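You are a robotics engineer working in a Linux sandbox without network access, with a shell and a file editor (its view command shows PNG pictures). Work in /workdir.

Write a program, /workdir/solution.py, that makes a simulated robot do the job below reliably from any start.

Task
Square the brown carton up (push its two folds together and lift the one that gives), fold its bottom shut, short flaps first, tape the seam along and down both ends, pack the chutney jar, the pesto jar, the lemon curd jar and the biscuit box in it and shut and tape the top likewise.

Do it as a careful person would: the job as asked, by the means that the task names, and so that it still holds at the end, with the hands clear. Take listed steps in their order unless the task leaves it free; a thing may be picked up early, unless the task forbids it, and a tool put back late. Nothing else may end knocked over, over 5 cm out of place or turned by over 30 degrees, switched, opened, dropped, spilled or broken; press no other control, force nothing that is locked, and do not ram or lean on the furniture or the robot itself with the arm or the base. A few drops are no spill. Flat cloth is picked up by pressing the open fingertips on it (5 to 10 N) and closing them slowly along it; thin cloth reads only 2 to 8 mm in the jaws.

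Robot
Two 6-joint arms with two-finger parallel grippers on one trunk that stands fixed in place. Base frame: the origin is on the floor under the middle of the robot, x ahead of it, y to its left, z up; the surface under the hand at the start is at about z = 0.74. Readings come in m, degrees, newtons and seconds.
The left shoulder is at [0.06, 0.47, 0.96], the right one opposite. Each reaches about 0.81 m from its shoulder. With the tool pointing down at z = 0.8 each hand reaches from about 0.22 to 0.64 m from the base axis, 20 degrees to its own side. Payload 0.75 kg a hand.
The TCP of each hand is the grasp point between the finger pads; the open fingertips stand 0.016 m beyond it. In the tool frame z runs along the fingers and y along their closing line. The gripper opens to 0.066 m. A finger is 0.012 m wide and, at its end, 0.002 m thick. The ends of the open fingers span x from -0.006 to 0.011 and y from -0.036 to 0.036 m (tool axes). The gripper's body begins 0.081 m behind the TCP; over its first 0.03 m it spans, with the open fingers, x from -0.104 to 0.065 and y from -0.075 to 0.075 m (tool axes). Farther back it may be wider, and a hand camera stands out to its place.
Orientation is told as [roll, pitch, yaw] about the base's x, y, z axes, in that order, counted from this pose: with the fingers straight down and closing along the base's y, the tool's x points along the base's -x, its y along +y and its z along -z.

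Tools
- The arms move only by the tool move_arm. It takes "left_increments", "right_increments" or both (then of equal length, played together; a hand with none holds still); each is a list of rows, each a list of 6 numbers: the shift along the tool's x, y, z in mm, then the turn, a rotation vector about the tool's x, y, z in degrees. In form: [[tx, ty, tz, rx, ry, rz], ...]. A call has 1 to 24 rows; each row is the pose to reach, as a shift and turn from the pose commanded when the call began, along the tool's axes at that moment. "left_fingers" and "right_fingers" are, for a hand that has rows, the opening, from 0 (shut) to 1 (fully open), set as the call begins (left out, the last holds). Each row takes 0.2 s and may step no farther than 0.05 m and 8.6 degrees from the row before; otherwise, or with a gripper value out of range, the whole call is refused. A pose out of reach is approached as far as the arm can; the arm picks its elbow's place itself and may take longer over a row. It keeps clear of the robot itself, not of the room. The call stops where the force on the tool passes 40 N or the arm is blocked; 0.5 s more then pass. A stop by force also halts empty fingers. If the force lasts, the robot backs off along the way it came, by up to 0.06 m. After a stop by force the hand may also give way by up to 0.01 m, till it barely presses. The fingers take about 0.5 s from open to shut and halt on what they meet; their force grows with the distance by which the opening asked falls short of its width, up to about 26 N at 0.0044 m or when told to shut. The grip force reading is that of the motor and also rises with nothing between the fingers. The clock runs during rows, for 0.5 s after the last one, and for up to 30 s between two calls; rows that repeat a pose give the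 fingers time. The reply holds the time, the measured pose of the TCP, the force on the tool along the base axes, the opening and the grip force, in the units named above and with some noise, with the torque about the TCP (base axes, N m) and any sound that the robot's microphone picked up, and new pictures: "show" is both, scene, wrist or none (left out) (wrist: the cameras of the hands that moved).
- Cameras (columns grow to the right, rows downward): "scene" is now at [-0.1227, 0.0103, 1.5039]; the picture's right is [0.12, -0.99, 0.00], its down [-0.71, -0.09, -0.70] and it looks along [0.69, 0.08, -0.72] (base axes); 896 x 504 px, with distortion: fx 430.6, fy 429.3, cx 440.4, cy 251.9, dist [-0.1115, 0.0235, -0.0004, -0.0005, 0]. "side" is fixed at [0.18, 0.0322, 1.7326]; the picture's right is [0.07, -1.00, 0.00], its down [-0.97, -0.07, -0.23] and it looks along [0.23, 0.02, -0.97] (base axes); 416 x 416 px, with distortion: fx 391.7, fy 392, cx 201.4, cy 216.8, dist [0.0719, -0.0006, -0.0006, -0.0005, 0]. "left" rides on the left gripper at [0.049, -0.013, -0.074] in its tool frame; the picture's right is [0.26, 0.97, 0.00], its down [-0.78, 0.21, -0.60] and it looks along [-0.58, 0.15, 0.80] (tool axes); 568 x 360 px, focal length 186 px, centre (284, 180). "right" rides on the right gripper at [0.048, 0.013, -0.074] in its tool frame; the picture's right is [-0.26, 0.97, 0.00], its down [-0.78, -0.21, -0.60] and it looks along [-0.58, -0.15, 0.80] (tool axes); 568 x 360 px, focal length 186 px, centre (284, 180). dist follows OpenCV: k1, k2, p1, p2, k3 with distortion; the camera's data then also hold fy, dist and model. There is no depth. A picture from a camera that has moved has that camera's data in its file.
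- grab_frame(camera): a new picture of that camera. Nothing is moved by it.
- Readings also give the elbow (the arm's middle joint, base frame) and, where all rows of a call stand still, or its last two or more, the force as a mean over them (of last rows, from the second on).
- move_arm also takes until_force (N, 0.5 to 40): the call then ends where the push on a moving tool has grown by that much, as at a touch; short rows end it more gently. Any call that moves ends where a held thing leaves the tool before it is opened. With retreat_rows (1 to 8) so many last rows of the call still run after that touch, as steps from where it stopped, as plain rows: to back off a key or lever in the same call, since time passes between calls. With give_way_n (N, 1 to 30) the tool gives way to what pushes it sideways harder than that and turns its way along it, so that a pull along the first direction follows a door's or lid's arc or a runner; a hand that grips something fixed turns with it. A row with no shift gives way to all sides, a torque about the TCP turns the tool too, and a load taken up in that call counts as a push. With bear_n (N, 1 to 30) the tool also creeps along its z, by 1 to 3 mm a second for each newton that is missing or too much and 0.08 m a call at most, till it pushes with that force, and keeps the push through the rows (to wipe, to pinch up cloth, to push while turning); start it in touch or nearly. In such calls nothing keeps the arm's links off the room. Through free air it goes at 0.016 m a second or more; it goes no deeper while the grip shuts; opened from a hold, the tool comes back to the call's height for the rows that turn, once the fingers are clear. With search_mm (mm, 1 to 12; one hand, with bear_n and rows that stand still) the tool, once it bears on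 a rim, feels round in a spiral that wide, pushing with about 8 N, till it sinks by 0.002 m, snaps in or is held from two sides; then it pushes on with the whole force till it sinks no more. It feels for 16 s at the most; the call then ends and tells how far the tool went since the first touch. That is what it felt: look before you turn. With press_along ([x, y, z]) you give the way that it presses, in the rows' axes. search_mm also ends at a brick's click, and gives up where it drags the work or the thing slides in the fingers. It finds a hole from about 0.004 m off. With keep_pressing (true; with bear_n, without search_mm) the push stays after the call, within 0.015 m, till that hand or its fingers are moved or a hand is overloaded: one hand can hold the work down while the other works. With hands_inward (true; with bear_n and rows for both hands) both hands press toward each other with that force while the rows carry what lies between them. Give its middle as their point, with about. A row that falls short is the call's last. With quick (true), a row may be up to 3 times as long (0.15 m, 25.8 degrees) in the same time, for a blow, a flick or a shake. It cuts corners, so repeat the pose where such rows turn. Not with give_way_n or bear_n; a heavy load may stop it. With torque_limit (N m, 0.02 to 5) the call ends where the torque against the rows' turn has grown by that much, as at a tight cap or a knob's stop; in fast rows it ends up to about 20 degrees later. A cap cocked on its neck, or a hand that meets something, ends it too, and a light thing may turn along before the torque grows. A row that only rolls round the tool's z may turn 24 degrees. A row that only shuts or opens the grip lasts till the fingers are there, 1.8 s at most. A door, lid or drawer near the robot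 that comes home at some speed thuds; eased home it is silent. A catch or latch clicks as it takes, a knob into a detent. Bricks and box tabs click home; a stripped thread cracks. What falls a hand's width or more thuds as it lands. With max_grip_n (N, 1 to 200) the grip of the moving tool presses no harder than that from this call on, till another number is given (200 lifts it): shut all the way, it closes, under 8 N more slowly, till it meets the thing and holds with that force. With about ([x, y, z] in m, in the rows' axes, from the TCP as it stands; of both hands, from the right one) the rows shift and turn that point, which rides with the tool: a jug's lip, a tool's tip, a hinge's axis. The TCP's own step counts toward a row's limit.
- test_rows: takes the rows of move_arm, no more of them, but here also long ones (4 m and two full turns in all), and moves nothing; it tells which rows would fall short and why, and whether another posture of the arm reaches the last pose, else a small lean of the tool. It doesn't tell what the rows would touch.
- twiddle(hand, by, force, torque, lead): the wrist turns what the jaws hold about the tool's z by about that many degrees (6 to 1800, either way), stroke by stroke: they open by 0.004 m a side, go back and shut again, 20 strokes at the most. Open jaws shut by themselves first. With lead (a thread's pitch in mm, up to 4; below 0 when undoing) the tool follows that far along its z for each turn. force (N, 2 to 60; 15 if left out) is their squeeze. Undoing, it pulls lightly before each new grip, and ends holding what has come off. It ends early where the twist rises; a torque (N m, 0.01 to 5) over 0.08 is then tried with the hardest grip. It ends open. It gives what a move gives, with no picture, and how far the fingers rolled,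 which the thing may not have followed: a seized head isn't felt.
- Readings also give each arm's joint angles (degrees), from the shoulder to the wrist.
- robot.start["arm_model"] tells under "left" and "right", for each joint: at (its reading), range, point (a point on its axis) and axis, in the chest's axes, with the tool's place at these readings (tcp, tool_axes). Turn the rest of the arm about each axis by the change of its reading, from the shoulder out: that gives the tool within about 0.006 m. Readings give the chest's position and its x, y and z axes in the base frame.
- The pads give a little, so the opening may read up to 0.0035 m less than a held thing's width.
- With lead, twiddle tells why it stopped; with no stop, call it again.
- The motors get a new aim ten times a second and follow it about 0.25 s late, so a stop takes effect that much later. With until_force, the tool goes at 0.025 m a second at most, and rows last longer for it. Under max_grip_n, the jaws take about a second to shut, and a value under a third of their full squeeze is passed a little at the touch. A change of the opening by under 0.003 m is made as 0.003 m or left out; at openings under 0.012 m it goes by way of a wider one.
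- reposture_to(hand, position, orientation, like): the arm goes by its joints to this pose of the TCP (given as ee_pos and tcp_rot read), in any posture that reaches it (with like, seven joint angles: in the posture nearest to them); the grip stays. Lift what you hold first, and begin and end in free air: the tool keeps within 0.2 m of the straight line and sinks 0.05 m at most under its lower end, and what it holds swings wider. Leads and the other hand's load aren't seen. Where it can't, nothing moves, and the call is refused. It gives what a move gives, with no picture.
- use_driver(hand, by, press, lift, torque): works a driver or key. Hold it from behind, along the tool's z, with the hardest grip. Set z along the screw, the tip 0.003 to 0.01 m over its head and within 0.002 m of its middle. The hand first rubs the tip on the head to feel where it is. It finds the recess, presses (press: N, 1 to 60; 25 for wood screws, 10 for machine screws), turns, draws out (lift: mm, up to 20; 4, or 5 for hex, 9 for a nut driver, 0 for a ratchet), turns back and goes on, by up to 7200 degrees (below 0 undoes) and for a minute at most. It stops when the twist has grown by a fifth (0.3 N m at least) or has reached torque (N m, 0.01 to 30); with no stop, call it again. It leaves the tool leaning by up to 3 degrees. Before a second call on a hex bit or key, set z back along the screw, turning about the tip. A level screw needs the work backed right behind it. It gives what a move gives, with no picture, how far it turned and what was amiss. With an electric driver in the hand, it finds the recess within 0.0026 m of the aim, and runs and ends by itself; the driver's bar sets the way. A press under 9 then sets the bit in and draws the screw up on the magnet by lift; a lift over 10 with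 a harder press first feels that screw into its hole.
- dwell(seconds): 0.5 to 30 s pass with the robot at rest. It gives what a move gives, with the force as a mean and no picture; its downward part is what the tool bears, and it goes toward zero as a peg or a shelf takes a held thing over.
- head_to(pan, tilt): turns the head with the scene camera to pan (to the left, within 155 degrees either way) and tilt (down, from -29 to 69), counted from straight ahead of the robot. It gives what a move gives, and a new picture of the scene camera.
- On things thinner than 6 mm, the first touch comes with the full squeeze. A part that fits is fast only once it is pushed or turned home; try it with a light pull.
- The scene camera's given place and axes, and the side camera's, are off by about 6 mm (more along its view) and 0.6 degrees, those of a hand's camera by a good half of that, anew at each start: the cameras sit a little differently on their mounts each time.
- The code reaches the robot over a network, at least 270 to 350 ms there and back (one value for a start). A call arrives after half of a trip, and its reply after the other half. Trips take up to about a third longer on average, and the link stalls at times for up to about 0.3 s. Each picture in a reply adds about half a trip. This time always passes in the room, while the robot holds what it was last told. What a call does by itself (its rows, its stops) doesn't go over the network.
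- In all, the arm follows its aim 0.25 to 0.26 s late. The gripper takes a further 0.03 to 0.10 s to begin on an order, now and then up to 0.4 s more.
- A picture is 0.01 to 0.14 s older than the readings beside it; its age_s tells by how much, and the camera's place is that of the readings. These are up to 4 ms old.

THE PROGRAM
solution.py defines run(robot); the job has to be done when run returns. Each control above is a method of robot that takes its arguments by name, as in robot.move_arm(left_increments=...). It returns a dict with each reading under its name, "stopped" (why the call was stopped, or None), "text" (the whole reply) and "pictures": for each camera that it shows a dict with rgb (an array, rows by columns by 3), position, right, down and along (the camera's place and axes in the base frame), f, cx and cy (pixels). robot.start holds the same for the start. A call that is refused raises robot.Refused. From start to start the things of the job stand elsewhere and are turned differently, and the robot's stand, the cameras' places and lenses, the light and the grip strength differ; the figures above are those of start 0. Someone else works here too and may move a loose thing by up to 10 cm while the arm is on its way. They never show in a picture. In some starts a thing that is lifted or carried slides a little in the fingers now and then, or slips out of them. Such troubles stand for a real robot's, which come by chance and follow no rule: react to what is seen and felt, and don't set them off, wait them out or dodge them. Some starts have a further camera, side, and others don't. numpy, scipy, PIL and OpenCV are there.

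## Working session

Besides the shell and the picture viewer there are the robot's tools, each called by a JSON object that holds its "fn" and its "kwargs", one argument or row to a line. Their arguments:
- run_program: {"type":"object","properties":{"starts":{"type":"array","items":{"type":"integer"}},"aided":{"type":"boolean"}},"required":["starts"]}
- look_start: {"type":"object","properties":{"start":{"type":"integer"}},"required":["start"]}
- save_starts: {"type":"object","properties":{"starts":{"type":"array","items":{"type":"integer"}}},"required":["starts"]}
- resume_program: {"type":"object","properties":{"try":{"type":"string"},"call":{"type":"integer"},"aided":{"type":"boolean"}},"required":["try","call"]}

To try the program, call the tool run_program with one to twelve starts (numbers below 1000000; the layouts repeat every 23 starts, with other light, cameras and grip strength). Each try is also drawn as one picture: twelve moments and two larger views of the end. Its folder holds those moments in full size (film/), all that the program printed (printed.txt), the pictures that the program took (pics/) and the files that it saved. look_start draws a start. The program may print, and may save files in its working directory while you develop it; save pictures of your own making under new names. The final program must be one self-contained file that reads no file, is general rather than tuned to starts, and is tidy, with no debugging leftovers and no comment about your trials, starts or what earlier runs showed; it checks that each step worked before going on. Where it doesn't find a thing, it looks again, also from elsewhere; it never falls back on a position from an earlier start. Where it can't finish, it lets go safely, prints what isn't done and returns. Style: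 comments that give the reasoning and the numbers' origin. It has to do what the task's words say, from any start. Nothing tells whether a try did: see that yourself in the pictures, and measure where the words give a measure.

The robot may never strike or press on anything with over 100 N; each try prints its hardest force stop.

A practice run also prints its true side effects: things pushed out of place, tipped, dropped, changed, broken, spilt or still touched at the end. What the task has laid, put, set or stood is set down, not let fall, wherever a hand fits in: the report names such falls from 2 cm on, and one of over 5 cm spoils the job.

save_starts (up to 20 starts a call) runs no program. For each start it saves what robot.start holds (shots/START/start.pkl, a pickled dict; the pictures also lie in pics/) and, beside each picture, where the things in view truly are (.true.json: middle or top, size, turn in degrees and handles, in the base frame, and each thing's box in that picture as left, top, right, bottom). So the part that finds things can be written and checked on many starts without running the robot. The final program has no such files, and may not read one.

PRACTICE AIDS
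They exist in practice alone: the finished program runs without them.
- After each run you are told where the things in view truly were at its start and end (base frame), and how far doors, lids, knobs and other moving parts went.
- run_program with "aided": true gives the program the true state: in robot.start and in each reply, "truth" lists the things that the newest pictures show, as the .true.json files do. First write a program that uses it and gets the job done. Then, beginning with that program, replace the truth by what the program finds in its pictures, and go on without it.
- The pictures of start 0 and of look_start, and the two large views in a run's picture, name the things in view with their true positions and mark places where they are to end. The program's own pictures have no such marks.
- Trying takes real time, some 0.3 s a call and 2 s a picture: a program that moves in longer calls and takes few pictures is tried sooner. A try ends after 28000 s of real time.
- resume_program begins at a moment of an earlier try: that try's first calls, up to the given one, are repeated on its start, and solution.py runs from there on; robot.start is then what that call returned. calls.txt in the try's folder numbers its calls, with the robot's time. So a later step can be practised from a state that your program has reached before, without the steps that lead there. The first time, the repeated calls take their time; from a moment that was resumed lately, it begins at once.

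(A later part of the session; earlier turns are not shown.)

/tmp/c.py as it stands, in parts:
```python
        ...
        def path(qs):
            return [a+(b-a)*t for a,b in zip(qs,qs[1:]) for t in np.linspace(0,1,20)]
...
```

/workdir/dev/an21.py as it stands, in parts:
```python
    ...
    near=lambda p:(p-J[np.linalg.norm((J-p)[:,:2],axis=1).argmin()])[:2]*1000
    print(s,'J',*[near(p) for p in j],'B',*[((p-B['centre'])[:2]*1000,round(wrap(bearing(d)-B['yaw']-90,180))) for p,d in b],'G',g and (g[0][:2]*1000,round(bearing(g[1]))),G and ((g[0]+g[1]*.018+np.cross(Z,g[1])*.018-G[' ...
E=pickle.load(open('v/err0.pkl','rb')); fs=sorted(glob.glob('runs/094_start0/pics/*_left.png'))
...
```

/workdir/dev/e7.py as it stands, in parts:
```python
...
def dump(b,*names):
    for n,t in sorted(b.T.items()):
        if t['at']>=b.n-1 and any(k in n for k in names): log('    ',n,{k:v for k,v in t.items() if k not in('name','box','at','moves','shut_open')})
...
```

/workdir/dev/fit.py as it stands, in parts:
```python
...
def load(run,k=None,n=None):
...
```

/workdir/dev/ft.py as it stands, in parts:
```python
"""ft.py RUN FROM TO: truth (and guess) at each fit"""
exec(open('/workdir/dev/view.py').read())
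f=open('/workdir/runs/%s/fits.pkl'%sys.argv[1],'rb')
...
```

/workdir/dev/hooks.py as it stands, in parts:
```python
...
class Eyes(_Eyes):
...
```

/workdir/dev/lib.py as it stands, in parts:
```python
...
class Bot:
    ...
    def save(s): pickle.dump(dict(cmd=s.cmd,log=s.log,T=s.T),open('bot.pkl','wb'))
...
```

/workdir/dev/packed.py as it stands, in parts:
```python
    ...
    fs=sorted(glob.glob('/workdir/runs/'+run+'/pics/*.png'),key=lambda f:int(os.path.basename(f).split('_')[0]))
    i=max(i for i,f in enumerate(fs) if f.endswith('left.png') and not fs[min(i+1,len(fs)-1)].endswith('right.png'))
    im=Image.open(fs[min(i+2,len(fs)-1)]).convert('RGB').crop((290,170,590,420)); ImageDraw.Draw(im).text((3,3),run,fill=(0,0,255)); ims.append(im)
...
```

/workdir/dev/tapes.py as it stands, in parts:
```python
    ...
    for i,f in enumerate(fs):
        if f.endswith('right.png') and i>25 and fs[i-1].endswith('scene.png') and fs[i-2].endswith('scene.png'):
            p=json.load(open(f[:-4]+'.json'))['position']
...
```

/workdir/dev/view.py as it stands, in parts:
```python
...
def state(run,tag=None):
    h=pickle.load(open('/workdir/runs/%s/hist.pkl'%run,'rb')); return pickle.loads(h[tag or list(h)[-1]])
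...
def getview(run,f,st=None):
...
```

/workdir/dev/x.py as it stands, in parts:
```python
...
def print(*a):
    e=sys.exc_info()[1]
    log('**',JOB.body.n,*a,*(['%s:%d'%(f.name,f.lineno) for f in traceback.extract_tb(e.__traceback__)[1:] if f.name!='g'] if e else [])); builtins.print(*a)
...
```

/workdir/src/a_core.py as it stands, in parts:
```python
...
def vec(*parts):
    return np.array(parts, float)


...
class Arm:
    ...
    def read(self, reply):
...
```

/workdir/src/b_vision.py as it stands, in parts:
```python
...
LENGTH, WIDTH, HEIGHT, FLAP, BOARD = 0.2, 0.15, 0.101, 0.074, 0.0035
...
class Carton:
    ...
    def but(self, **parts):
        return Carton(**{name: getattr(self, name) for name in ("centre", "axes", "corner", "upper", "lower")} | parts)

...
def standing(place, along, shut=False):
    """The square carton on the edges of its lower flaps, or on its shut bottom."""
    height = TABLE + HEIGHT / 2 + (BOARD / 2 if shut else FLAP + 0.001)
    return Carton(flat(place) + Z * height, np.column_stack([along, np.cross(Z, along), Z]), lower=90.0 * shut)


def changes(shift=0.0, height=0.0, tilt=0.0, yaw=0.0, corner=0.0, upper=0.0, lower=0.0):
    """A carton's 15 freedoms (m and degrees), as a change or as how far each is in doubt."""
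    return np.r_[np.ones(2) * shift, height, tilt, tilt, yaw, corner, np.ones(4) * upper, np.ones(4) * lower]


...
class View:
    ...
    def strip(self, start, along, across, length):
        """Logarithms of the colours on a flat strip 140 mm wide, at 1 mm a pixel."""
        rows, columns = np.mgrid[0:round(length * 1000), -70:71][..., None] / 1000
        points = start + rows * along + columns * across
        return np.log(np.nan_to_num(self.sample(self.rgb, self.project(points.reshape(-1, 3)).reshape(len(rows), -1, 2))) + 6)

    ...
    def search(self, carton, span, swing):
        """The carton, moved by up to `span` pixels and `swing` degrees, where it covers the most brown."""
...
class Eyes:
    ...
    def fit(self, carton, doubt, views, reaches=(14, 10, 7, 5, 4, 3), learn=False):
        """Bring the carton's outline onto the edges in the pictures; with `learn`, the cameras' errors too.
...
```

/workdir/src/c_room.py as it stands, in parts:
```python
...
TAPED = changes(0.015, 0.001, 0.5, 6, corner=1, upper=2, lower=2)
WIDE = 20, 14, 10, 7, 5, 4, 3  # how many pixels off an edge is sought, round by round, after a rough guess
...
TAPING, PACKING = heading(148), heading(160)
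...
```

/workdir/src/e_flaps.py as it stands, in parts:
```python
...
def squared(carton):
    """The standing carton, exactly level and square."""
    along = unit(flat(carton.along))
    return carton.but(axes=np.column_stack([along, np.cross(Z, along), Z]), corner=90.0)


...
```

```bash
cd /workdir; cat runs/138_start242/printed.txt; tail -62 runs/138_start242/calls.txt | cut -c1-220; cat dev/view.py; grep -n "def strip" -A22 src/b_vision*.py; grep -n "^LENGTH\|^HEIGHT\|^WIDTH\|^FLAP\|^BOARD\|^TABLE" src/*.py
```

```text
While packing: stopped in row 7 (left hand): the held thing left the tool.
The carton is packed, shut and taped.
661 1201.4 s move_arm
662 1202.7 s move_arm
663 1204.0 s move_arm
664 1205.4 s move_arm
665 1206.9 s move_arm
666 1208.1 s move_arm
667 1209.6 s move_arm
668 1210.8 s move_arm
669 1212.3 s move_arm
670 1218.1 s move_arm
671 1223.2 s move_arm
672 1223.6 s grab_frame
673 1224.8 s move_arm
674 1225.9 s move_arm
675 1227.0 s move_arm
676 1228.1 s move_arm
677 1229.1 s move_arm
678 1230.2 s move_arm
679 1231.2 s move_arm
680 1232.3 s move_arm
681 1233.3 s move_arm
682 1235.4 s move_arm
683 1239.5 s move_arm
684 1245.2 s move_arm
685 1246.2 s move_arm
686 1247.5 s move_arm
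687 1248.6 s move_arm
688 1250.4 s move_arm
689 1256.2 s move_arm
690 1261.9 s move_arm
691 1265.0 s move_arm
692 1269.1 s move_arm
693 1272.9 s move_arm
694 1274.8 s move_arm
695 1275.8 s move_arm
696 1276.9 s move_arm
697 1278.1 s move_arm
698 1279.1 s move_arm
699 1280.1 s move_arm
700 1281.2 s move_arm
701 1282.6 s move_arm
702 1288.3 s move_arm
703 1289.4 s move_arm
704 1293.2 s move_arm
705 1295.6 s move_arm
706 1298.9 s move_arm
707 1303.4 s move_arm
708 1309.2 s move_arm
709 1312.6 s move_arm
710 1318.4 s move_arm
711 1322.0 s move_arm
712 1327.5 s move_arm
713 1328.6 s move_arm
714 1330.4 s move_arm
715 1332.2 s move_arm
716 1338.0 s move_arm
717 1339.9 s move_arm
718 1340.3 s grab_frame
719 1340.8 s grab_frame
720 1344.9 s move_arm
721 1345.2 s grab_frame
722 1349.2 s move_arm
"""exec'd: getview(run, file) with that run's calibration"""
exec(open('/workdir/dev/dry.py').read())
import json
_v=open('/workdir/dev/vis.py').read(); exec(_v[_v.index('def loadpic'):_v.index('def true_carton')]); exec(_v[_v.index('def draw'):_v.index('def campose')])
MOUNT={'left':(A(.049,-.013,-.074),np.column_stack([(.26,.97,0),(-.78,.21,-.6),(-.58,.15,.8)])),'right':(A(.048,.013,-.074),np.column_stack([(-.26,.97,0),(-.78,-.21,-.6),(-.58,-.15,.8)]))}
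def state(run,tag=None):
    h=pickle.load(open('/workdir/runs/%s/hist.pkl'%run,'rb')); return pickle.loads(h[tag or list(h)[-1]])
def picfile(run,n):
    d='/workdir/runs/'+run
    ns=[int(l.split()[0]) for l in open(d+'/calls.txt') if re.match(r'\s*\d+',l) and ('grab_frame' in l or 'head_to' in l)]
    fs=[f for f in sorted(glob.glob(d+'/pics/*.png'),key=lambda f:int(os.path.basename(f).split('_')[0])) if not os.path.basename(f).startswith('000')]
    return min(zip(ns[::-1],fs[::-1]),key=lambda p:abs(p[0]-n-.4))[1]
def getview(run,f,st=None):
    st=st or state(run)
    if isinstance(f,int): f=picfile(run,f)
    elif '/' not in f: f='/workdir/runs/%s/pics/%s.png'%(run,f)
    cam=f[:-4].split('_')[-1]; pic=loadpic(f); arm=None
    if cam!='scene':
        arm=Arm(cam); m,M=MOUNT[cam]; R=Rotation.from_matrix(np.column_stack([pic['right'],pic['down'],pic['along']])@np.linalg.inv(M)).as_matrix()
        arm.told=A(*pic['position'])-R@m,R; q=arm.postures(arm.told); arm.told_joints=q[0] if q else arm.postures(arm.within_reach(arm.told))[0]
        arm.offsets=st['errors'][cam][6:]; arm.pose=arm.corrected(arm.told,arm.told_joints,arm.offsets)
    v=View(pic,cam,arm); v.pose=v.corrected(st['errors'][cam]); return v
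src/b_vision.py:160:    def strip(self, start, along, across, length):
src/b_vision.py-161-        """Logarithms of the colours on a flat strip 140 mm wide, at 1 mm a pixel."""
src/b_vision.py-162-        rows, columns = np.mgrid[0:round(length * 1000), -70:71][..., None] / 1000
src/b_vision.py-163-        points = start + rows * along + columns * across
src/b_vision.py-164-        return np.log(np.nan_to_num(self.sample(self.rgb, self.project(points.reshape(-1, 3)).reshape(len(rows), -1, 2))) + 6)
src/b_vision.py-165-
src/b_vision.py-166-    def outline(self, boards):
src/b_vision.py-167-        """Points of the boards' edges that lie against the background, and the outward way in the picture."""
src/b_vision.py-168-        middles, axes, halves = boards
src/b_vision.py-169-        which, local, tangent, outward = [], [], [], []
src/b_vision.py-170-        for board in range(len(middles)):
src/b_vision.py-171-            for run, across in ((0, 1), (1, 0)):
src/b_vision.py-172-                count = int(halves[board, run] / 0.003)
src/b_vision.py-173-                for sign in (1, -1):
src/b_vision.py-174-                    points = np.zeros((count, 3))
src/b_vision.py-175-                    points[:, run], points[:, across] = (np.arange(count) + 0.5) / count * 2 - 1, sign
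src/b_vision.py-176-                    which += [board] * count
src/b_vision.py-177-                    local.append(points)
src/b_vision.py-178-                    tangent += [axes[board, run]] * count
src/b_vision.py-179-                    outward += [axes[board, across] * sign] * count
src/b_vision.py-180-        which, local, tangent, outward = np.array(which), np.vstack(local), np.array(tangent), np.array(outward)
src/b_vision.py-181-        eye = self.pose[0]
src/b_vision.py-182-        away = np.cross(tangent, board_points(boards, which, local) - eye)
src/b_vision.py:6:TABLE = 0.74
src/b_vision.py:7:LENGTH, WIDTH, HEIGHT, FLAP, BOARD = 0.2, 0.15, 0.101, 0.074, 0.0035
```

View /workdir/runs/138_start242/film.png

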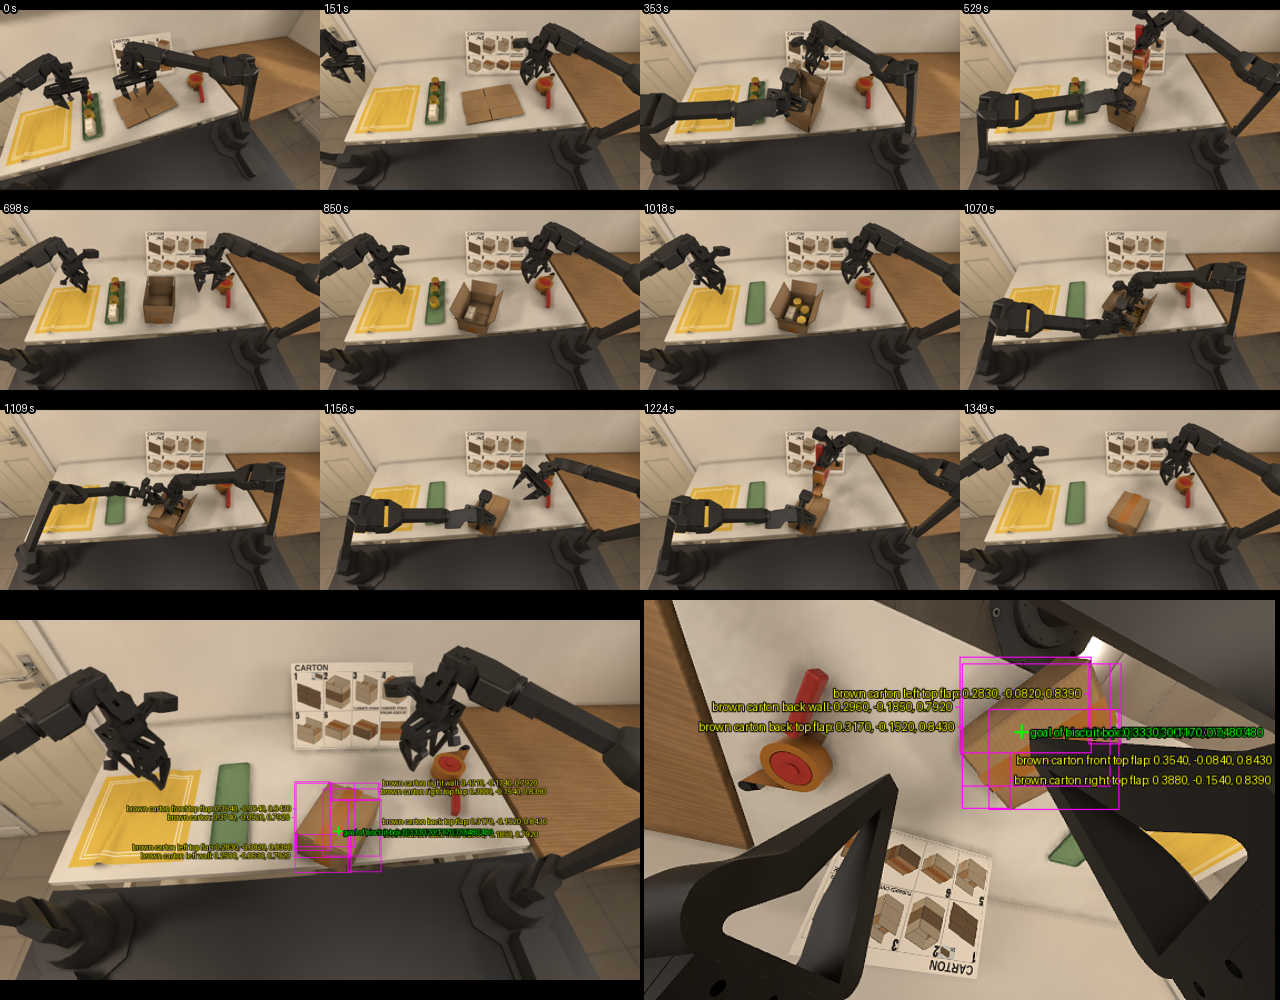

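```bash
cd /workdir; sed -n 1,160p src/b_vision.py; cat dev/dry.py | head -60
```

```text
# ----------------------------------------------------------------------------
# The carton: a parallelogram of four walls with a flap at either end of each.
# ----------------------------------------------------------------------------
TABLE = 0.74
LENGTH, WIDTH, HEIGHT, FLAP, BOARD = 0.2, 0.15, 0.101, 0.074, 0.0035
NEAR, FAR, RIGHT, LEFT = range(4)  # the sides of the standing carton, as the robot sees them
SLOT = 0.003  # a flap is this much shorter than its wall at either end


class Carton:
    """`axes` are the long walls' direction, the one across them and the tube's axis.

    `corner` is the angle between the walls, 90 being square.  `upper` and `lower` hold the flaps'
    angles, by side: 0 in line with the wall, 90 shut.
    """

    def __init__(self, centre, axes, corner=90.0, upper=0.0, lower=0.0):
        self.centre, self.axes, self.corner = centre, axes, corner
        self.upper, self.lower = np.ones(4) * upper, np.ones(4) * lower
        self.along, self.side, self.up = axes.T

    def changed(self, by):
        """by: as changes() gives it.  A change of the corner leaves the left wall where it is."""
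        axes, corner = spin(by[3:6]) @ self.axes, self.corner + by[6]
        centre = self.centre + by[:3] + axes @ (heading(corner) - heading(self.corner)) * WIDTH / 2
        return Carton(centre, axes, corner, self.upper + by[7:11], self.lower + by[11:])

    def but(self, **parts):
        return Carton(**{name: getattr(self, name) for name in ("centre", "axes", "corner", "upper", "lower")} | parts)

    def carried(self, start, end):
        """The carton after the hand that holds it has gone from the pose `start` to the pose `end`."""
        change = end[1] @ start[1].T
        return self.but(centre=end[0] + change @ (self.centre - start[0]), axes=change @ self.axes)

    @property
    def mouth(self):
        """The middle between the upper short flaps' creases."""
        return self.centre + self.up * (HEIGHT / 2 - BOARD)

    @property
    def lid(self):
        """The middle of the shut upper flaps' outer face."""
        return self.centre + self.up * (HEIGHT + BOARD) / 2

    def wall(self, side):
        """Middle of the board, outward direction and half the length of a wall."""
        short = self.axes @ heading(self.corner)
        offset, outward, half = ((self.along * LENGTH / 2, np.cross(short, self.up), WIDTH / 2) if side < RIGHT
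                                 else (short * WIDTH / 2, self.side, LENGTH / 2))
        sign = -1 if side % 2 else 1
        return self.centre + (offset + outward * BOARD / 2) * sign, outward * sign, half

    def crease(self, side, end=1):
        """Middle of a flap's crease and the direction out of the box.  Short flaps fold one board lower."""
        middle, outward, _ = self.wall(side)
        return middle + self.up * end * (HEIGHT / 2 - BOARD * (side < RIGHT)), outward

    def boards(self):
        """Middles, axes (length, height, thickness) and half sizes of the twelve boards."""
        middles, axes, halves = [], [], []
        for side in range(4):
            middle, outward, half = self.wall(side)
            length = np.cross(self.up, outward)
            middles.append(middle)
            axes.append([length, self.up, outward])
            halves.append([half, HEIGHT / 2 - BOARD * (side < RIGHT), BOARD / 2])
            for end, angle in ((1, self.upper[side]), (-1, self.lower[side])):
                s, c = np.sin(np.radians(angle)), np.cos(np.radians(angle))
                flap = self.up * end * c - outward * s
                middles.append(middle + self.up * end * halves[side * 3][1] + flap * (FLAP / 2 + 0.001))
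                axes.append([length, flap, outward * c + self.up * end * s])
                halves.append([half - SLOT, FLAP / 2, BOARD / 2])
        return np.array(middles), np.array(axes), np.array(halves)


def lying(origin, across, corner=2.0):
    """The carton on its left wall, whose middle is over `origin`; at 2 degrees it is flat, as it comes."""
    axes = np.column_stack([across, Z, np.cross(across, Z)])
    return Carton(flat(origin) + Z * (TABLE + BOARD) + axes @ heading(corner) * WIDTH / 2, axes, corner)


def standing(place, along, shut=False):
    """The square carton on the edges of its lower flaps, or on its shut bottom."""
    height = TABLE + HEIGHT / 2 + (BOARD / 2 if shut else FLAP + 0.001)
    return Carton(flat(place) + Z * height, np.column_stack([along, np.cross(Z, along), Z]), lower=90.0 * shut)


def changes(shift=0.0, height=0.0, tilt=0.0, yaw=0.0, corner=0.0, upper=0.0, lower=0.0):
    """A carton's 15 freedoms (m and degrees), as a change or as how far each is in doubt."""
    return np.r_[np.ones(2) * shift, height, tilt, tilt, yaw, corner, np.ones(4) * upper, np.ones(4) * lower]


def board_points(boards, which, local):
    middles, axes, halves = boards
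    return middles[which] + np.einsum("nij,ni->nj", axes[which], local * halves[which])


def first_hit(boards, eye, rays):
    """In lengths of each ray, where it first meets a board; infinite if nowhere."""
    middles, axes, halves = boards
    start = np.einsum("bij,bj->bi", axes, eye - middles)
    slope = np.einsum("bij,nj->nbi", axes, rays) + 1e-12
    ends = (-halves - start) / slope, (halves - start) / slope
    enter, leave = np.minimum(*ends).max(2), np.maximum(*ends).min(2)
    return np.where((enter < leave) & (enter > 0), enter, np.inf).min(1)


# ----------------------------------------------------------------------------
# Pictures.
# ----------------------------------------------------------------------------
class View:
    """One picture, with its camera's pose: `axes` has the picture's right, down and along as columns."""

    def __init__(self, picture, camera, arm=None):
        self.camera, self.arm, self.joints = camera, arm, arm and arm.told_joints
        rgb = cv2.GaussianBlur(np.asarray(picture["rgb"], np.float32), (0, 0), 0.7)
        # Table and walls are nearly white: scaled to a grey of 180, they take out cast and exposure.
        blue = rgb[..., 2]
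        pale = rgb[(blue > max(0.65 * np.percentile(blue, 95), 70)) & (rgb[..., 0] < 1.9 * blue)]
        gain = 180 / (np.median(pale, 0) if len(pale) > 3000 else np.float32((185, 172, 152)))
        self.rgb, self.glare = rgb * gain, min(225, 245 * gain[1])  # green above `glare` is too bright to have a colour
        self.focus = vec(picture["f"], picture.get("fy", picture["f"]))
        self.middle = vec(picture["cx"], picture["cy"]) - 0.5
        self.lens = vec(*picture.get("dist", [0] * 5))
        axes = np.column_stack([picture["right"], picture["down"], picture["along"]])
        self.told = self.pose = vec(*picture["position"]), Rotation.from_matrix(axes).as_matrix()

    def corrected(self, errors):
        """The camera's pose, given the shift and turn of its mount and then its arm's joint offsets."""
        eye, axes = self.arm.corrected(self.told, self.joints, errors[6:]) if self.arm else self.told
        return eye + axes @ errors[:3], axes @ spin(errors[3:6])

    def project(self, points, pose=None):
        eye, axes = pose or self.pose
        local = (np.atleast_2d(points) - eye) @ axes
        x, y = np.clip(local[:, :2] / np.maximum(local[:, 2:], 1e-3), -2, 2).T
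        k1, k2, p1, p2, k3 = self.lens
        r = x * x + y * y
        radial = 1 + r * (k1 + r * (k2 + r * k3))
        return np.column_stack([x * radial + 2 * p1 * x * y + p2 * (r + 2 * x * x),
                                y * radial + 2 * p2 * x * y + p1 * (r + 2 * y * y)]) * self.focus + self.middle

    def rays(self, pixels):
        plain = (np.reshape(pixels, (-1, 1, 2)) - self.middle) / self.focus
        plain = cv2.undistortPoints(plain, np.eye(3), self.lens).reshape(-1, 2)
        return np.column_stack([plain, np.ones(len(plain))]) @ self.pose[1].T

    def at_height(self, pixels, z):
        eye, rays = self.pose[0], self.rays(pixels)
        return eye + rays * (z - eye[2]) / rays[:, 2:]

    def sample(self, image, pixels):
        """Values of `image` at an array of pixels; not a number outside the picture."""
        maps = np.asarray(pixels, np.float32)
        return cv2.remap(image, maps[..., 0], maps[..., 1], cv2.INTER_LINEAR, borderValue=(np.nan,) * 3)

    def strip(self, start, along, across, length):
"""dry.py LAYOUT step,step,... : play steps offline with perfect tracking and perfect guesses"""
import glob,os,sys
for f in sorted(glob.glob('/workdir/src/*.py')): exec(compile(open(f).read(),f,'exec'))
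exec(open('/workdir/dev/hooks.py').read())
from scipy.spatial import cKDTree
np.set_printoptions(precision=3,suppress=True,linewidth=200)
def jp(q): return ' '.join('%4.0f'%x for x in q) if q is not None else 'none'
def _box(x,y,z,d=.012):
    g=[np.linspace(a,b,int(abs(b-a)/d)+2) for a,b in(x,y,z)]; P=np.stack(np.meshgrid(*g,indexing='ij'),-1).reshape(-1,3)
    return P[np.any([np.isclose(P[:,i],e) for i,r in enumerate((x,y,z)) for e in r],0)]
def handpts(arm): return np.vstack([_box((-.023,.023),(-.075,.075),(-.111,-.081)),_box((-.104,-.04),(-.022,.022),(-.13,-.085)),_box((.037,.065),(.013*arm.sign-.013,.013*arm.sign+.013),(-.088,-.06)),_box((-.035,.035),(-.035,.035),(-.22,-.111))])
def fingerpts(g):
    P=[]
    for z in np.linspace(.016,-.081,12):
        t=(.016-z)/.075; w=.002+.03*min(t*1.2,1); x=.006+.014*min(t,1)
        P+=[(i,sg*(g/2+j),z) for sg in(1,-1) for i in(-x,0,x) for j in np.linspace(0,w,4)]
    return np.array(P)
def gunpts():
    P=[(e,n,z) for e in np.linspace(-.153,-.033,12) for n in(-.03,-.006) for z in(-.012,.012)]
    P+=[(.04+.051*np.cos(t),.0115+.051*np.sin(t),z) for t in np.linspace(0,6.28,24) for z in(-.025,0,.025)]
    return (np.array(P)-(.141,-.0505,0))@GUN_AXES.T+ROLLER
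def boxd(P,B):
    m,ax,h=B; d=np.abs(np.einsum('bij,nbj->nbi',ax,P[:,None]-m))-h
    return (np.linalg.norm(np.maximum(d,0),axis=2)+np.minimum(d.max(2),0)).min()
def mom(R,q):
    e,w,(t,ax)=R.chain(q); u=unit(flat(w-R.shoulder)); x=lambda v:(v-R.shoulder)@u
    return .79*x(e)*.7+.74*x(e+(w-e)*.63)+.9*x(w+ax[:,2]*.09)+R.load[0]/10*x(t+ax@R.load[1])
VERBOSE=False; SEATED=float(os.environ.get('SEAT',49))
class FakeBody(_Body):
    def __init__(s,job):
        s.job=job; s.left,s.right=s.arms=Arm('left'),Arm('right'); s.T={}; s.heard=type('H',(),dict(clear=lambda *a:0,count=lambda *a:9,__contains__=lambda *a:True))(); s.n=0; s.time=0; s.tr={a:[] for a in s.arms}; s.open={a:.066 for a in s.arms}; s.HP={a:handpts(a) for a in s.arms}
        for a in s.arms:
            a.joints=a.told_joints=PARKED; a.told=a.pose=a.chain(a.joints)[2]; a.gap=.0035; a.force=np.zeros(3); a.lose_command()
            def aim(pose,a=a,f=Arm.aim):
                q0=a.goal_joints; r=f(a,pose); s.tr[a].append((a.goal_joints,np.abs(a.goal_joints-q0).max())); return r
            a.aim=aim
    def reposture(s,a,q): a.joints=a.told_joints=q; a.told=a.pose=a.chain(q)[2]; a.lose_command(); a.lost=False
    def send(s,rows,fingers=None,**o):
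        for a,f in (fingers or {}).items(): s.open[a]=.066*f; a.gap=.022 if 'gun' in where() else getattr(s,'width',.0035) if f==0 else .066*f
        n=max(len(s.tr[a]) for a in s.arms); cl={a:{} for a in s.arms}; hh=9; s.time+=n*.2+1; s.n+=1; j=s.job; ob=j.obstacles() if where().split(':')[0] not in('take_thing','put_in','bring_nearer') else np.vstack([posts([],0,0)]+[t.posts() for t in sorted([t for t in j.things if t not in j.packed],key=lambda t:np.linalg.norm(t.top-s.left.shoulder))[1:]]); B=j.carton.boards()
        for i in range(n):
            PP=[]
            for a in s.arms:
                p,R=a.chain(s.tr[a][min(i,len(s.tr[a])-1)][0] if s.tr[a] else a.goal_joints)[2]
                P=p+s.HP[a]@R.T; gun=a.nose[0]>.05
                if gun: P=np.vstack([P,p+gunpts()@R.T])
                PP.append(np.vstack([P,p+fingerpts(s.open[a])@R.T]))
                if s.tr[a]:
                    for k,v in dict(box=boxd(P[::2],B),plat=np.maximum(P[:,0]-.2,P[:,2]-.825).min(),obst=distance(P[::2],ob),table=P[:,2].min()-.74,own=np.linalg.norm((P-a.shoulder)[:,:2],axis=1).min()-.08).items(): cl[a][k]=min(v,cl[a].get(k,9))
            hh=min(hh,cKDTree(PP[0]).query(PP[1])[0].min())
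        for a in rows:
            a.pose=(a.goal[0]-a.push*.0007*(a.nose[0]>.05),a.goal[1]); a.joints=a.told_joints=a.goal_joints; a.sent=rows[a][-1]; t=s.tr[a]; s.tr[a]=[]
            if not t: continue
            w=min(room(q) for q,_ in t),min(abs(q[4]) for q,_ in t),max(d for _,d in t),min(np.hypot(*(a.chain(q)[1]-a.shoulder)[:2]) for q,_ in t)
            sp=max(np.linalg.norm(a.chain(q)[1]-a.shoulder) for q,_ in t); mo=max(mom(a,q) for q,_ in t); bad=mo>float(os.environ.get('MO',1.03)) or (sp>float(os.environ.get('SP',9))) or w[0]<6 or w[1]<20 or w[2]>17 or w[3]<.135 or hh<.012 or min(cl[a].values())<float(os.environ.get('BAD',.008))
            if (bad or VERBOSE) and len(t)>1: print(where(),a.name[0],jp(a.joints),ii(a.tips,1000),'room %.0f q5 %.0f step %.0f rad %.2f'%w,'sp %.0f m%.2f'%(sp*1000,mo),'hh %.3f'%hh if hh<.03 else '',*['%s %.3f'%kv for kv in cl[a].items() if kv[1]<float(os.environ.get('CL',.02))])
    def call(s,*a,**k): return dict(text='',stopped=None)
    def feel(s,ways,reach,*a,**k): s.move({a:a.shifted(w*reach*.4) for a,w in ways.items()}); return list(ways)
class FakeJob(_Job):
    def __init__(s,layout):
```

```bash
cd /workdir; sed -n 182,400p src/b_vision.py; ls runs | tr '\n' ' ' | tail -c 2500; du -sh runs
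```

```text
        away = np.cross(tangent, board_points(boards, which, local) - eye)
        away *= (np.sign((away * outward).sum(1)) / np.linalg.norm(away, axis=1))[:, None]
        local[:, 2] = np.sign((away * axes[which, 2]).sum(1))  # of a board's two faces, the one that shows outermost
        points = board_points(boards, which, local)
        pixels = self.project(points)
        run = self.project(points + tangent * 0.001) - pixels
        normals = run[:, ::-1] * (1, -1) / (np.linalg.norm(run, axis=1, keepdims=True) + 1e-9)
        normals *= np.sign(((self.project(points + away * 0.001) - pixels) * normals).sum(1))[:, None]
        depth = (points - eye) @ self.pose[1][:, 2]
        keep = (depth > 0.03) & (pixels > 3).all(1) & (pixels < np.array(self.rgb.shape[1::-1]) - 4).all(1)
        for beyond in (0.5, 2.5, 5):
            rays = points + away * (depth * beyond / self.focus[0])[:, None] - eye
            keep[keep] = np.isinf(first_hit(boards, eye, rays[keep]))
        return which[keep], local[keep], pixels[keep], normals[keep]

    def edges(self, pixels, normals, reach):
        """How far along its normal each point is from a step from brown to paler, how clear that is, and
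        whether something black is at the point.

        The step is sought in the blue channel, in which card and table differ most.  It needs brown on
        its inner side, which leaves out the black robot.
        """
        if not len(pixels):
            return np.zeros(0), np.zeros(0), np.zeros(0, bool)
        steps = np.arange(-reach - 6, reach + 7)
        lines = pixels[:, None] + normals[:, None] * steps[:, None]
        aside = normals[:, None, ::-1] * (1, -1)
        red, _, blue = np.moveaxis(sum(self.sample(self.rgb, lines + aside * k) for k in (-1, 0, 1)) / 3, 2, 0)
        tint = np.log((red + 6) / (blue + 6))

        def shifted(values, by):
            return values[:, 6 + by:values.shape[1] - 6 + by]

        rise = shifted(blue, 1) - shifted(blue, -1)
        brown = np.fmax.reduce([shifted(tint, k) for k in (-2, -3, -4, -6)])
        paler = np.clip((brown - shifted(tint, 3) - 0.12) / 0.15, 0, 1) * (brown > 0.25)
        clear = np.nan_to_num(np.clip(rise / (shifted(blue, 2) + 10) / 0.25, 0, 1) * paler)
        rise = np.nan_to_num(rise)
        peak = (rise >= np.roll(rise, 1, 1)) & (rise > np.roll(rise, -1, 1))
        peak[:, [0, -1]] = False
        best = np.argmax(clear * peak * np.exp(-(steps[6:-6] / reach) ** 2), 1)
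        rows = np.arange(len(best))
        before, here, after = (rise[rows, np.clip(best + k, 0, 2 * reach)] for k in (-1, 0, 1))
        fine = np.clip((before - after) / (2 * (before - 2 * here + after) - 1e-6), -0.5, 0.5)
        black = (red < 75) & (tint < 0.25)
        return best - reach + fine, (clear * peak)[rows, best], black[:, reach + 2:reach + 11].any(1)

    def brown(self):
        """1 where the picture has the colour of card, -1 where not, 0 where the black robot may hide it."""
        red, green, blue = np.moveaxis(np.log(self.rgb + 6), 2, 0)
        tint = red - blue
        card = (tint > 0.27) & (tint < 0.9) & (red - green > 0.28 * tint) & (red - green < 0.6 * tint)
        return np.where(card, 1, np.where(self.rgb.max(2) < 75, 0, -1)).astype(np.float32)

    def silhouette(self, boards):
        mask = np.zeros(self.rgb.shape[:2], np.uint8)
        corners = np.array(list(itertools.product((-1, 1), repeat=3)))
        for board in range(len(boards[0])):
            pixels = self.project(board_points(boards, np.full(8, board), corners))
            cv2.fillConvexPoly(mask, cv2.convexHull(np.round(pixels).astype(np.int32)), 1)
        return mask

    def search(self, carton, span, swing):
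        """The carton, moved by up to `span` pixels and `swing` degrees, where it covers the most brown."""
        brown, found = np.pad(self.brown(), span, constant_values=-1), []
        for yaw in np.arange(-swing, swing + 1, 5):
            guess = carton.changed(changes(yaw=yaw))
            for reach in (span, 8):  # the second round takes out what perspective has changed
                mask = self.silhouette(guess.boards())
                x, y, w, h = cv2.boundingRect(mask)
                window = brown[y + span - reach:y + span + reach + h, x + span - reach:x + span + reach + w]
                cover = cv2.matchTemplate(window, mask[y:y + h, x:x + w].astype(np.float32), cv2.TM_CCORR)
                _, score, _, best = cv2.minMaxLoc(cover)
                there = self.at_height(self.project(guess.centre) + best - reach, guess.centre[2])[0]
                guess = guess.changed(changes(shift=(there - guess.centre)[:2]))
            found.append((score, guess))
        return max(found, key=lambda entry: entry[0])[1]


class Eyes:
    """The cameras, with what is known of their errors."""

    # Doubt in a mount (m, degrees; twice as much along the view) and in the joints' readings, as the robot's
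    # description gives it, and what calibration leaves over in a single picture.
    SCENE_DOUBT = vec(0.006, 0.006, 0.01, 0.6, 0.6, 0.6, 0, 0, 0, 0, 0, 0)
    HAND_DOUBT = vec(0.003, 0.003, 0.006, 0.35, 0.35, 0.35, 1.0, 0.5, 0.5, 2.5, 1.5, 2.5)
    SLACK = np.repeat((0.001, 0.2, 0), (3, 3, 6))

    def __init__(self, body):
        self.body = body
        self.errors = {camera: np.zeros(12) for camera in ("scene", "left", "right")}

    def look(self, camera="scene"):
        picture = self.body.call("grab_frame", camera=camera)["pictures"][camera]
        view = View(picture, camera, getattr(self.body, camera, None))
        view.pose = view.corrected(self.errors[camera])
        return view

    def fit(self, carton, doubt, views, reaches=(14, 10, 7, 5, 4, 3), learn=False):
        """Bring the carton's outline onto the edges in the pictures; with `learn`, the cameras' errors too.

        Returns the carton and, for each picture, the share of its unhidden outline that lies on an edge.
        """
        cameras = list(self.errors)
        scale = np.concatenate([doubt, self.SCENE_DOUBT * learn, *[self.HAND_DOUBT * learn] * 2,
                                *(self.SLACK * (1 if view.arm else 0.3) for view in views)])
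        state = np.zeros(len(scale))  # in units of the doubt, so that its own weight is 1
        for reach in reaches:
            now = state * scale
            boards = carton.changed(now[:15]).boards()
            nudged = {i: carton.changed(now[:15] + np.eye(15)[i] * doubt * 0.01).boards() for i in np.flatnonzero(doubt)}
            slopes, misses, weights, shares = [], [], [], []
            for index, view in enumerate(views):
                own, slack = 15 + 12 * cameras.index(view.camera), 51 + 12 * index
                errors = self.errors[view.camera] + now[own:own + 12] + now[slack:slack + 12]
                view.pose = view.corrected(errors)
                which, local, pixels, normals = view.outline(boards)
                points = board_points(boards, which, local)
                slope = np.zeros((len(points), len(scale)))
                for i, other in nudged.items():
                    slope[:, i] = ((view.project(board_points(other, which, local)) - pixels) * normals).sum(1) * 100
                for first, i in itertools.product((own, slack), range(12)):
                    if scale[first + i]:
                        pose = view.corrected(errors + np.eye(12)[i] * scale[first + i] * 0.01)
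                        slope[:, first + i] = ((view.project(points, pose) - pixels) * normals).sum(1) * 100
                miss, clear, hidden = view.edges(pixels, normals, reach)
                slopes.append(slope), misses.append(miss), weights.append(clear)
                shares.append(((clear > 0.3) & (abs(miss) < 1.5)).sum() / ((clear > 0.3) | ~hidden).sum().clip(30))
            slope, miss, clear = map(np.concatenate, (slopes, misses, weights))
            step = np.zeros(len(scale))
            for noise in reach / vec(1, 2, 4, 6):  # edges that disagree with the rest count less and less
                weighted = slope.T * clear / (noise ** 2 + (miss - slope @ step) ** 2) / 4
                step = np.linalg.solve(weighted @ slope + np.eye(len(scale)), weighted @ miss - state)
            state += step
        for index, camera in enumerate(cameras):
            self.errors[camera] = self.errors[camera] + (state * scale)[15 + 12 * index:27 + 12 * index]
        return carton.changed((state * scale)[:15]), np.array(shares)
5_start0 056_start0 057_start0 058_start0 059_start0 060_start0 061_start0 062_start0 063_start0 064_start0 065_start0 066_start0 067_start0 068_start0 069_start0 070_start0 071_start0 072_start0 073_start0 074_start0 075_start0 076_start0 077_start0 078_start0 079_start0 080_start0 081_start0 082_start0 083_start0 084_start0 085_start0 086_start0 087_start0 088_start0 089_start0 090_start0 091_start0 092_start0 093_start0 094_start0 095_start0 096_start0 097_start0 098_start0 098_start14 098_start5 099_start0 099_start11 099_start16 099_start21 099_start22 099_start5 100_start0 100_start11 100_start16 100_start21 100_start3 100_start5 101_start0 101_start10 101_start11 101_start16 101_start22 101_start5 102_start0 102_start10 102_start22 102_start3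 102_start5 102_start7 103_start10 103_start24 103_start25 103_start27 103_start29 103_start3 103_start31 103_start5 104_start5 105_start5 106_start5 107_start5 108_start5 109_start5 110_start5 111_start47 111_start48 111_start49 111_start52 111_start53 111_start57 111_start62 111_start67 112_start52 113_start52 114_start52 115_start48 116_start48 117_start10 117_start22 117_start47 117_start48 117_start5 117_start52 117_start57 117_start62 118_start0 119_start62 120_start62 121_start62 122_start10 122_start22 122_start47 122_start52 122_start57 122_start71 122_start73 122_start76 122_start77 122_start78 122_start84 122_start85 123_start10 123_start22 123_start47 123_start48 123_start5 123_start52 123_start57 123_start62 124_start115 124_start118 124_start122 124_start123 124_start124 124_start127 124_start128 124_start129 124_start130 124_start132 124_start133 124_start134 125_start122 126_start122 127_start119 127_start122 127_start124 127_start135 127_start136 127_start138 127_start154 127_start156 127_start157 127_start31 127_start57 127_start78 128_start10 128_start16 128_start5 128_start52 129_start52 130_start10 130_start16 130_start5 130_start62 131_start122 131_start129 131_start138 131_start57 132_start138 133_start138 134_start138 135_start135 135_start154 135_start157 135_start160 135_start161 135_start162 135_start163 135_start164 135_start165 135_start166 135_start31 135_start78 136_start162 137_start230 137_start231 137_start232 137_start233 137_start234 137_start235 137_start236 137_start237 137_start238 137_start239 137_start240 137_start241 138_start242 138_start243 138_start244 138_start245 138_start246 138_start247 138_start248 138_start249 138_start250 138_start251 138_start252 138_start253 13G	runs
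```

```bash
cd /workdir; cat > dev/chk.py <<'E'
"""chk.py: collect the tape checks of runs -> /tmp/chk.pkl"""
exec(open('/workdir/dev/view.py').read())
out=[]
for d in sorted(glob.glob('/workdir/runs/1[2-9][0-9]_start*')):
    run=os.path.basename(d)
    if int(run[:3])<int(sys.argv[1]): continue
    fs=sorted(glob.glob(d+'/pics/*.png'),key=lambda f:int(os.path.basename(f).split('_')[0]))
    try: st=state(run); cal=True
    except Exception: st=dict(errors={c:np.zeros(12) for c in('scene','left','right')}); cal=False
    for i,f in enumerate(fs):
        if f.endswith('right.png') and i>25 and fs[i-1].endswith('scene.png') and fs[i-2].endswith('scene.png'):
            p=json.load(open(f[:-4]+'.json'))['position']
            if not(p[1]>-.36 and p[0]>.42): continue
            top=p[2]<1.02
            v=getview(run,fs[i-1],st); eyes=Eyes(None); eyes.errors=st['errors']
            g=standing(vec(.36,-.11,0),TAPING,shut=top).but(upper=90)
            doubt=TAPED if cal else changes(.015,.006,.7,6,corner=1,upper=2,lower=2)
            c,sh=eyes.fit(v.search(g,60,20),doubt,[v],WIDE); c,sh=eyes.fit(c,doubt,[v])
            c=squared(c); a,s=c.along,c.side
            near,far=(c.lid+a*(LENGTH/2+BOARD)*k for k in(1,-1))
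            h=getview(run,f,st)
            out.append(dict(run=run,f=f,fs=fs[i-1],top=top,cal=cal,share=sh[0],carton=(c.centre,c.axes,c.corner,c.upper,c.lower),errors=st['errors'],
                near=v.strip(near+Z*.02,-Z,s,.12),far=h.strip(far+Z*.02,-Z,s,.12),seam=v.strip(far+a*BOARD,a,s,LENGTH)))
pickle.dump(out,open('/tmp/chk.pkl','wb')); print(len(out))
E
grep -n "def squared" -A6 src/*.py; time python3 dev/chk.py 123 2>&1 | tail
```

```text
src/e_flaps.py:7:def squared(carton):
src/e_flaps.py-8-    """The standing carton, exactly level and square."""
src/e_flaps.py-9-    along = unit(flat(carton.along))
src/e_flaps.py-10-    return carton.but(axes=np.column_stack([along, np.cross(Z, along), Z]), corner=90.0)
src/e_flaps.py-11-
src/e_flaps.py-12-
src/e_flaps.py-13-def on_flap(carton, side, angle, radius, clear=0.0):
Traceback (most recent call last):
  File "/workdir/dev/chk.py", line 18, in <module>
    c,sh=eyes.fit(v.search(g,60,20),doubt,[v],WIDE); c,sh=eyes.fit(c,doubt,[v])
         ~~~~~~~~^^^^^^^^^^^^^^^^^^^^^^^^^^^^^^^^^^
  File "<string>", line 65, in fit
AttributeError: 'View' object has no attribute 'n'
real	0m0.796s
user	0m0.851s
sys	0m0.082s
```

```bash
cd /workdir; sed -n 50,80p dev/hooks.py | cut -c1-200; sed -i 's/eyes=Eyes(None)/eyes=_Eyes(None)/' dev/chk.py; grep -n "_Eyes" dev/hooks.py | head -3;  time python3 dev/chk.py 123 2>&1 | tail
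```

```text
    r=c+Gt@A(.141,-.0505,0); C=true_carton(b.T,None); F=squared(C).axes; top=C.centre+Z*(HEIGHT/2+BOARD/2)
    r0=R.pose[0]+R.pose[1]@ROLLER; rg=R.goal[0]+R.goal[1]@ROLLER; phi=lambda G:np.degrees(np.arctan2(-G[2,0],-G[:,0]@F[:,0]))
    if not hasattr(b,'shift'): b.shift=b.job.carton.centre-C.centre
    r0=r0-b.shift; rg=rg-b.shift; dt=R.pose[1].T@d
    return ' | roller%s read%s goal%s phi %.0f %.0f %.0f tool%s seat %.1f %.1f'%(ii((r-top)@F,1000),ii((r0-top)@F,1000),ii((rg-top)@F,1000),phi(Gt),phi(Gm),phi(R.goal[1]@GUN_AXES),ii((r-r0)@R.pose[1]@
_trace=open('trace.txt' if _log else os.devnull,'a')
def where():
    f=sys._getframe(2)
    while f and f.f_code.co_name in('call','send','move','place','settle','grip','travel','feel','note','locate','look','fit','reposture','peek','roll','bend','push_short_flaps','push_flap'): f=f.f_ba
    return '%s:%d'%(f.f_code.co_name,f.f_lineno) if f else ''
_Eyes=Eyes
class Eyes(_Eyes):
    def look(s,camera='scene'):
        v=_Eyes.look(s,camera); v.n=s.body.n; return v
    def fit(s,carton,doubt,views,*a,**k):
        before=pickle.dumps((carton.__dict__,doubt,[(v.n,v.camera,v.joints) for v in views],s.errors,a,k))
        r=_Eyes.fit(s,carton,doubt,views,*a,**k); s.shares=r[1]; s.fits=getattr(s,'fits',0)+1
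        with open('fits.pkl' if _log else os.devnull,'ab') as f: pickle.dump((s.body.n,before,s.body.T),f)
        return r
_Job=Job
class Job(_Job):
    def __init__(s,robot):
        _Job.__init__(s,robot); s.hist={}; s.body.job=s
    def locate(s,*a,**k):
        s.eyes.fits=0
        try: C=_Job.locate(s,*a,**k)
        except Failed: s.compare(None); raise
        s.body.__dict__.pop('shift',0); s.compare(C); return C
    def compare(s,C):
        b=s.body; o='#%d %s sh%s%s'%(b.n,where(),ii(s.eyes.shares,100),' x%d'%s.eyes.fits if s.eyes.fits>1 else '')
        if 'brown carton' in b.T:
60:_Eyes=Eyes
61:class Eyes(_Eyes):
63:        v=_Eyes.look(s,camera); v.n=s.body.n; return v
165
real	0m52.203s
user	0m49.489s
sys	0m0.754s
```

```bash
cd /workdir; cat > /tmp/show.py <<'E'
import pickle,numpy as np,sys
from PIL import Image,ImageDraw
D=pickle.load(open('/tmp/chk.pkl','rb'))
def metric(colours):
    cells = colours.reshape(-1, 20, *colours.shape[1:])[:, 6:14].mean(1)
    aside = abs(np.arange(cells.shape[1]) - cells.shape[1] // 2)
    return cells[:, (aside >= 8) & (aside <= 18)].mean(1) - cells[:, (aside >= 30) & (aside <= 42)].mean(1)
key=sys.argv[1]; top=int(sys.argv[2]); S=[(i,d) for i,d in enumerate(D) if d['top']==top]
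C=11; W=Image.new('RGB',(C*143,(len(S)+C-1)//C*145))
for k,(i,d) in enumerate(S):
    im=Image.fromarray(np.clip((np.exp(d[key])-6)*1.5,0,255).astype('uint8')); x,y=k%C*143,k//C*145
    W.paste(im,(x,y+24)); dr=ImageDraw.Draw(W); m=np.linalg.norm(metric(d[key][20:60]),axis=1)
    dr.text((x,y),'%d %s'%(i,d['run'].replace('start','')),fill='white'); dr.text((x,y+11),'%.2f %.2f'%tuple(m),fill='white' if m.min()>.07 else 'red')
    for r in(20,60): dr.line((x,y+24+r,x+8,y+24+r),fill='cyan')
W.save('/workdir/v/z.png')
E
python3 /tmp/show.py near 1
```

```text
(no output)
```

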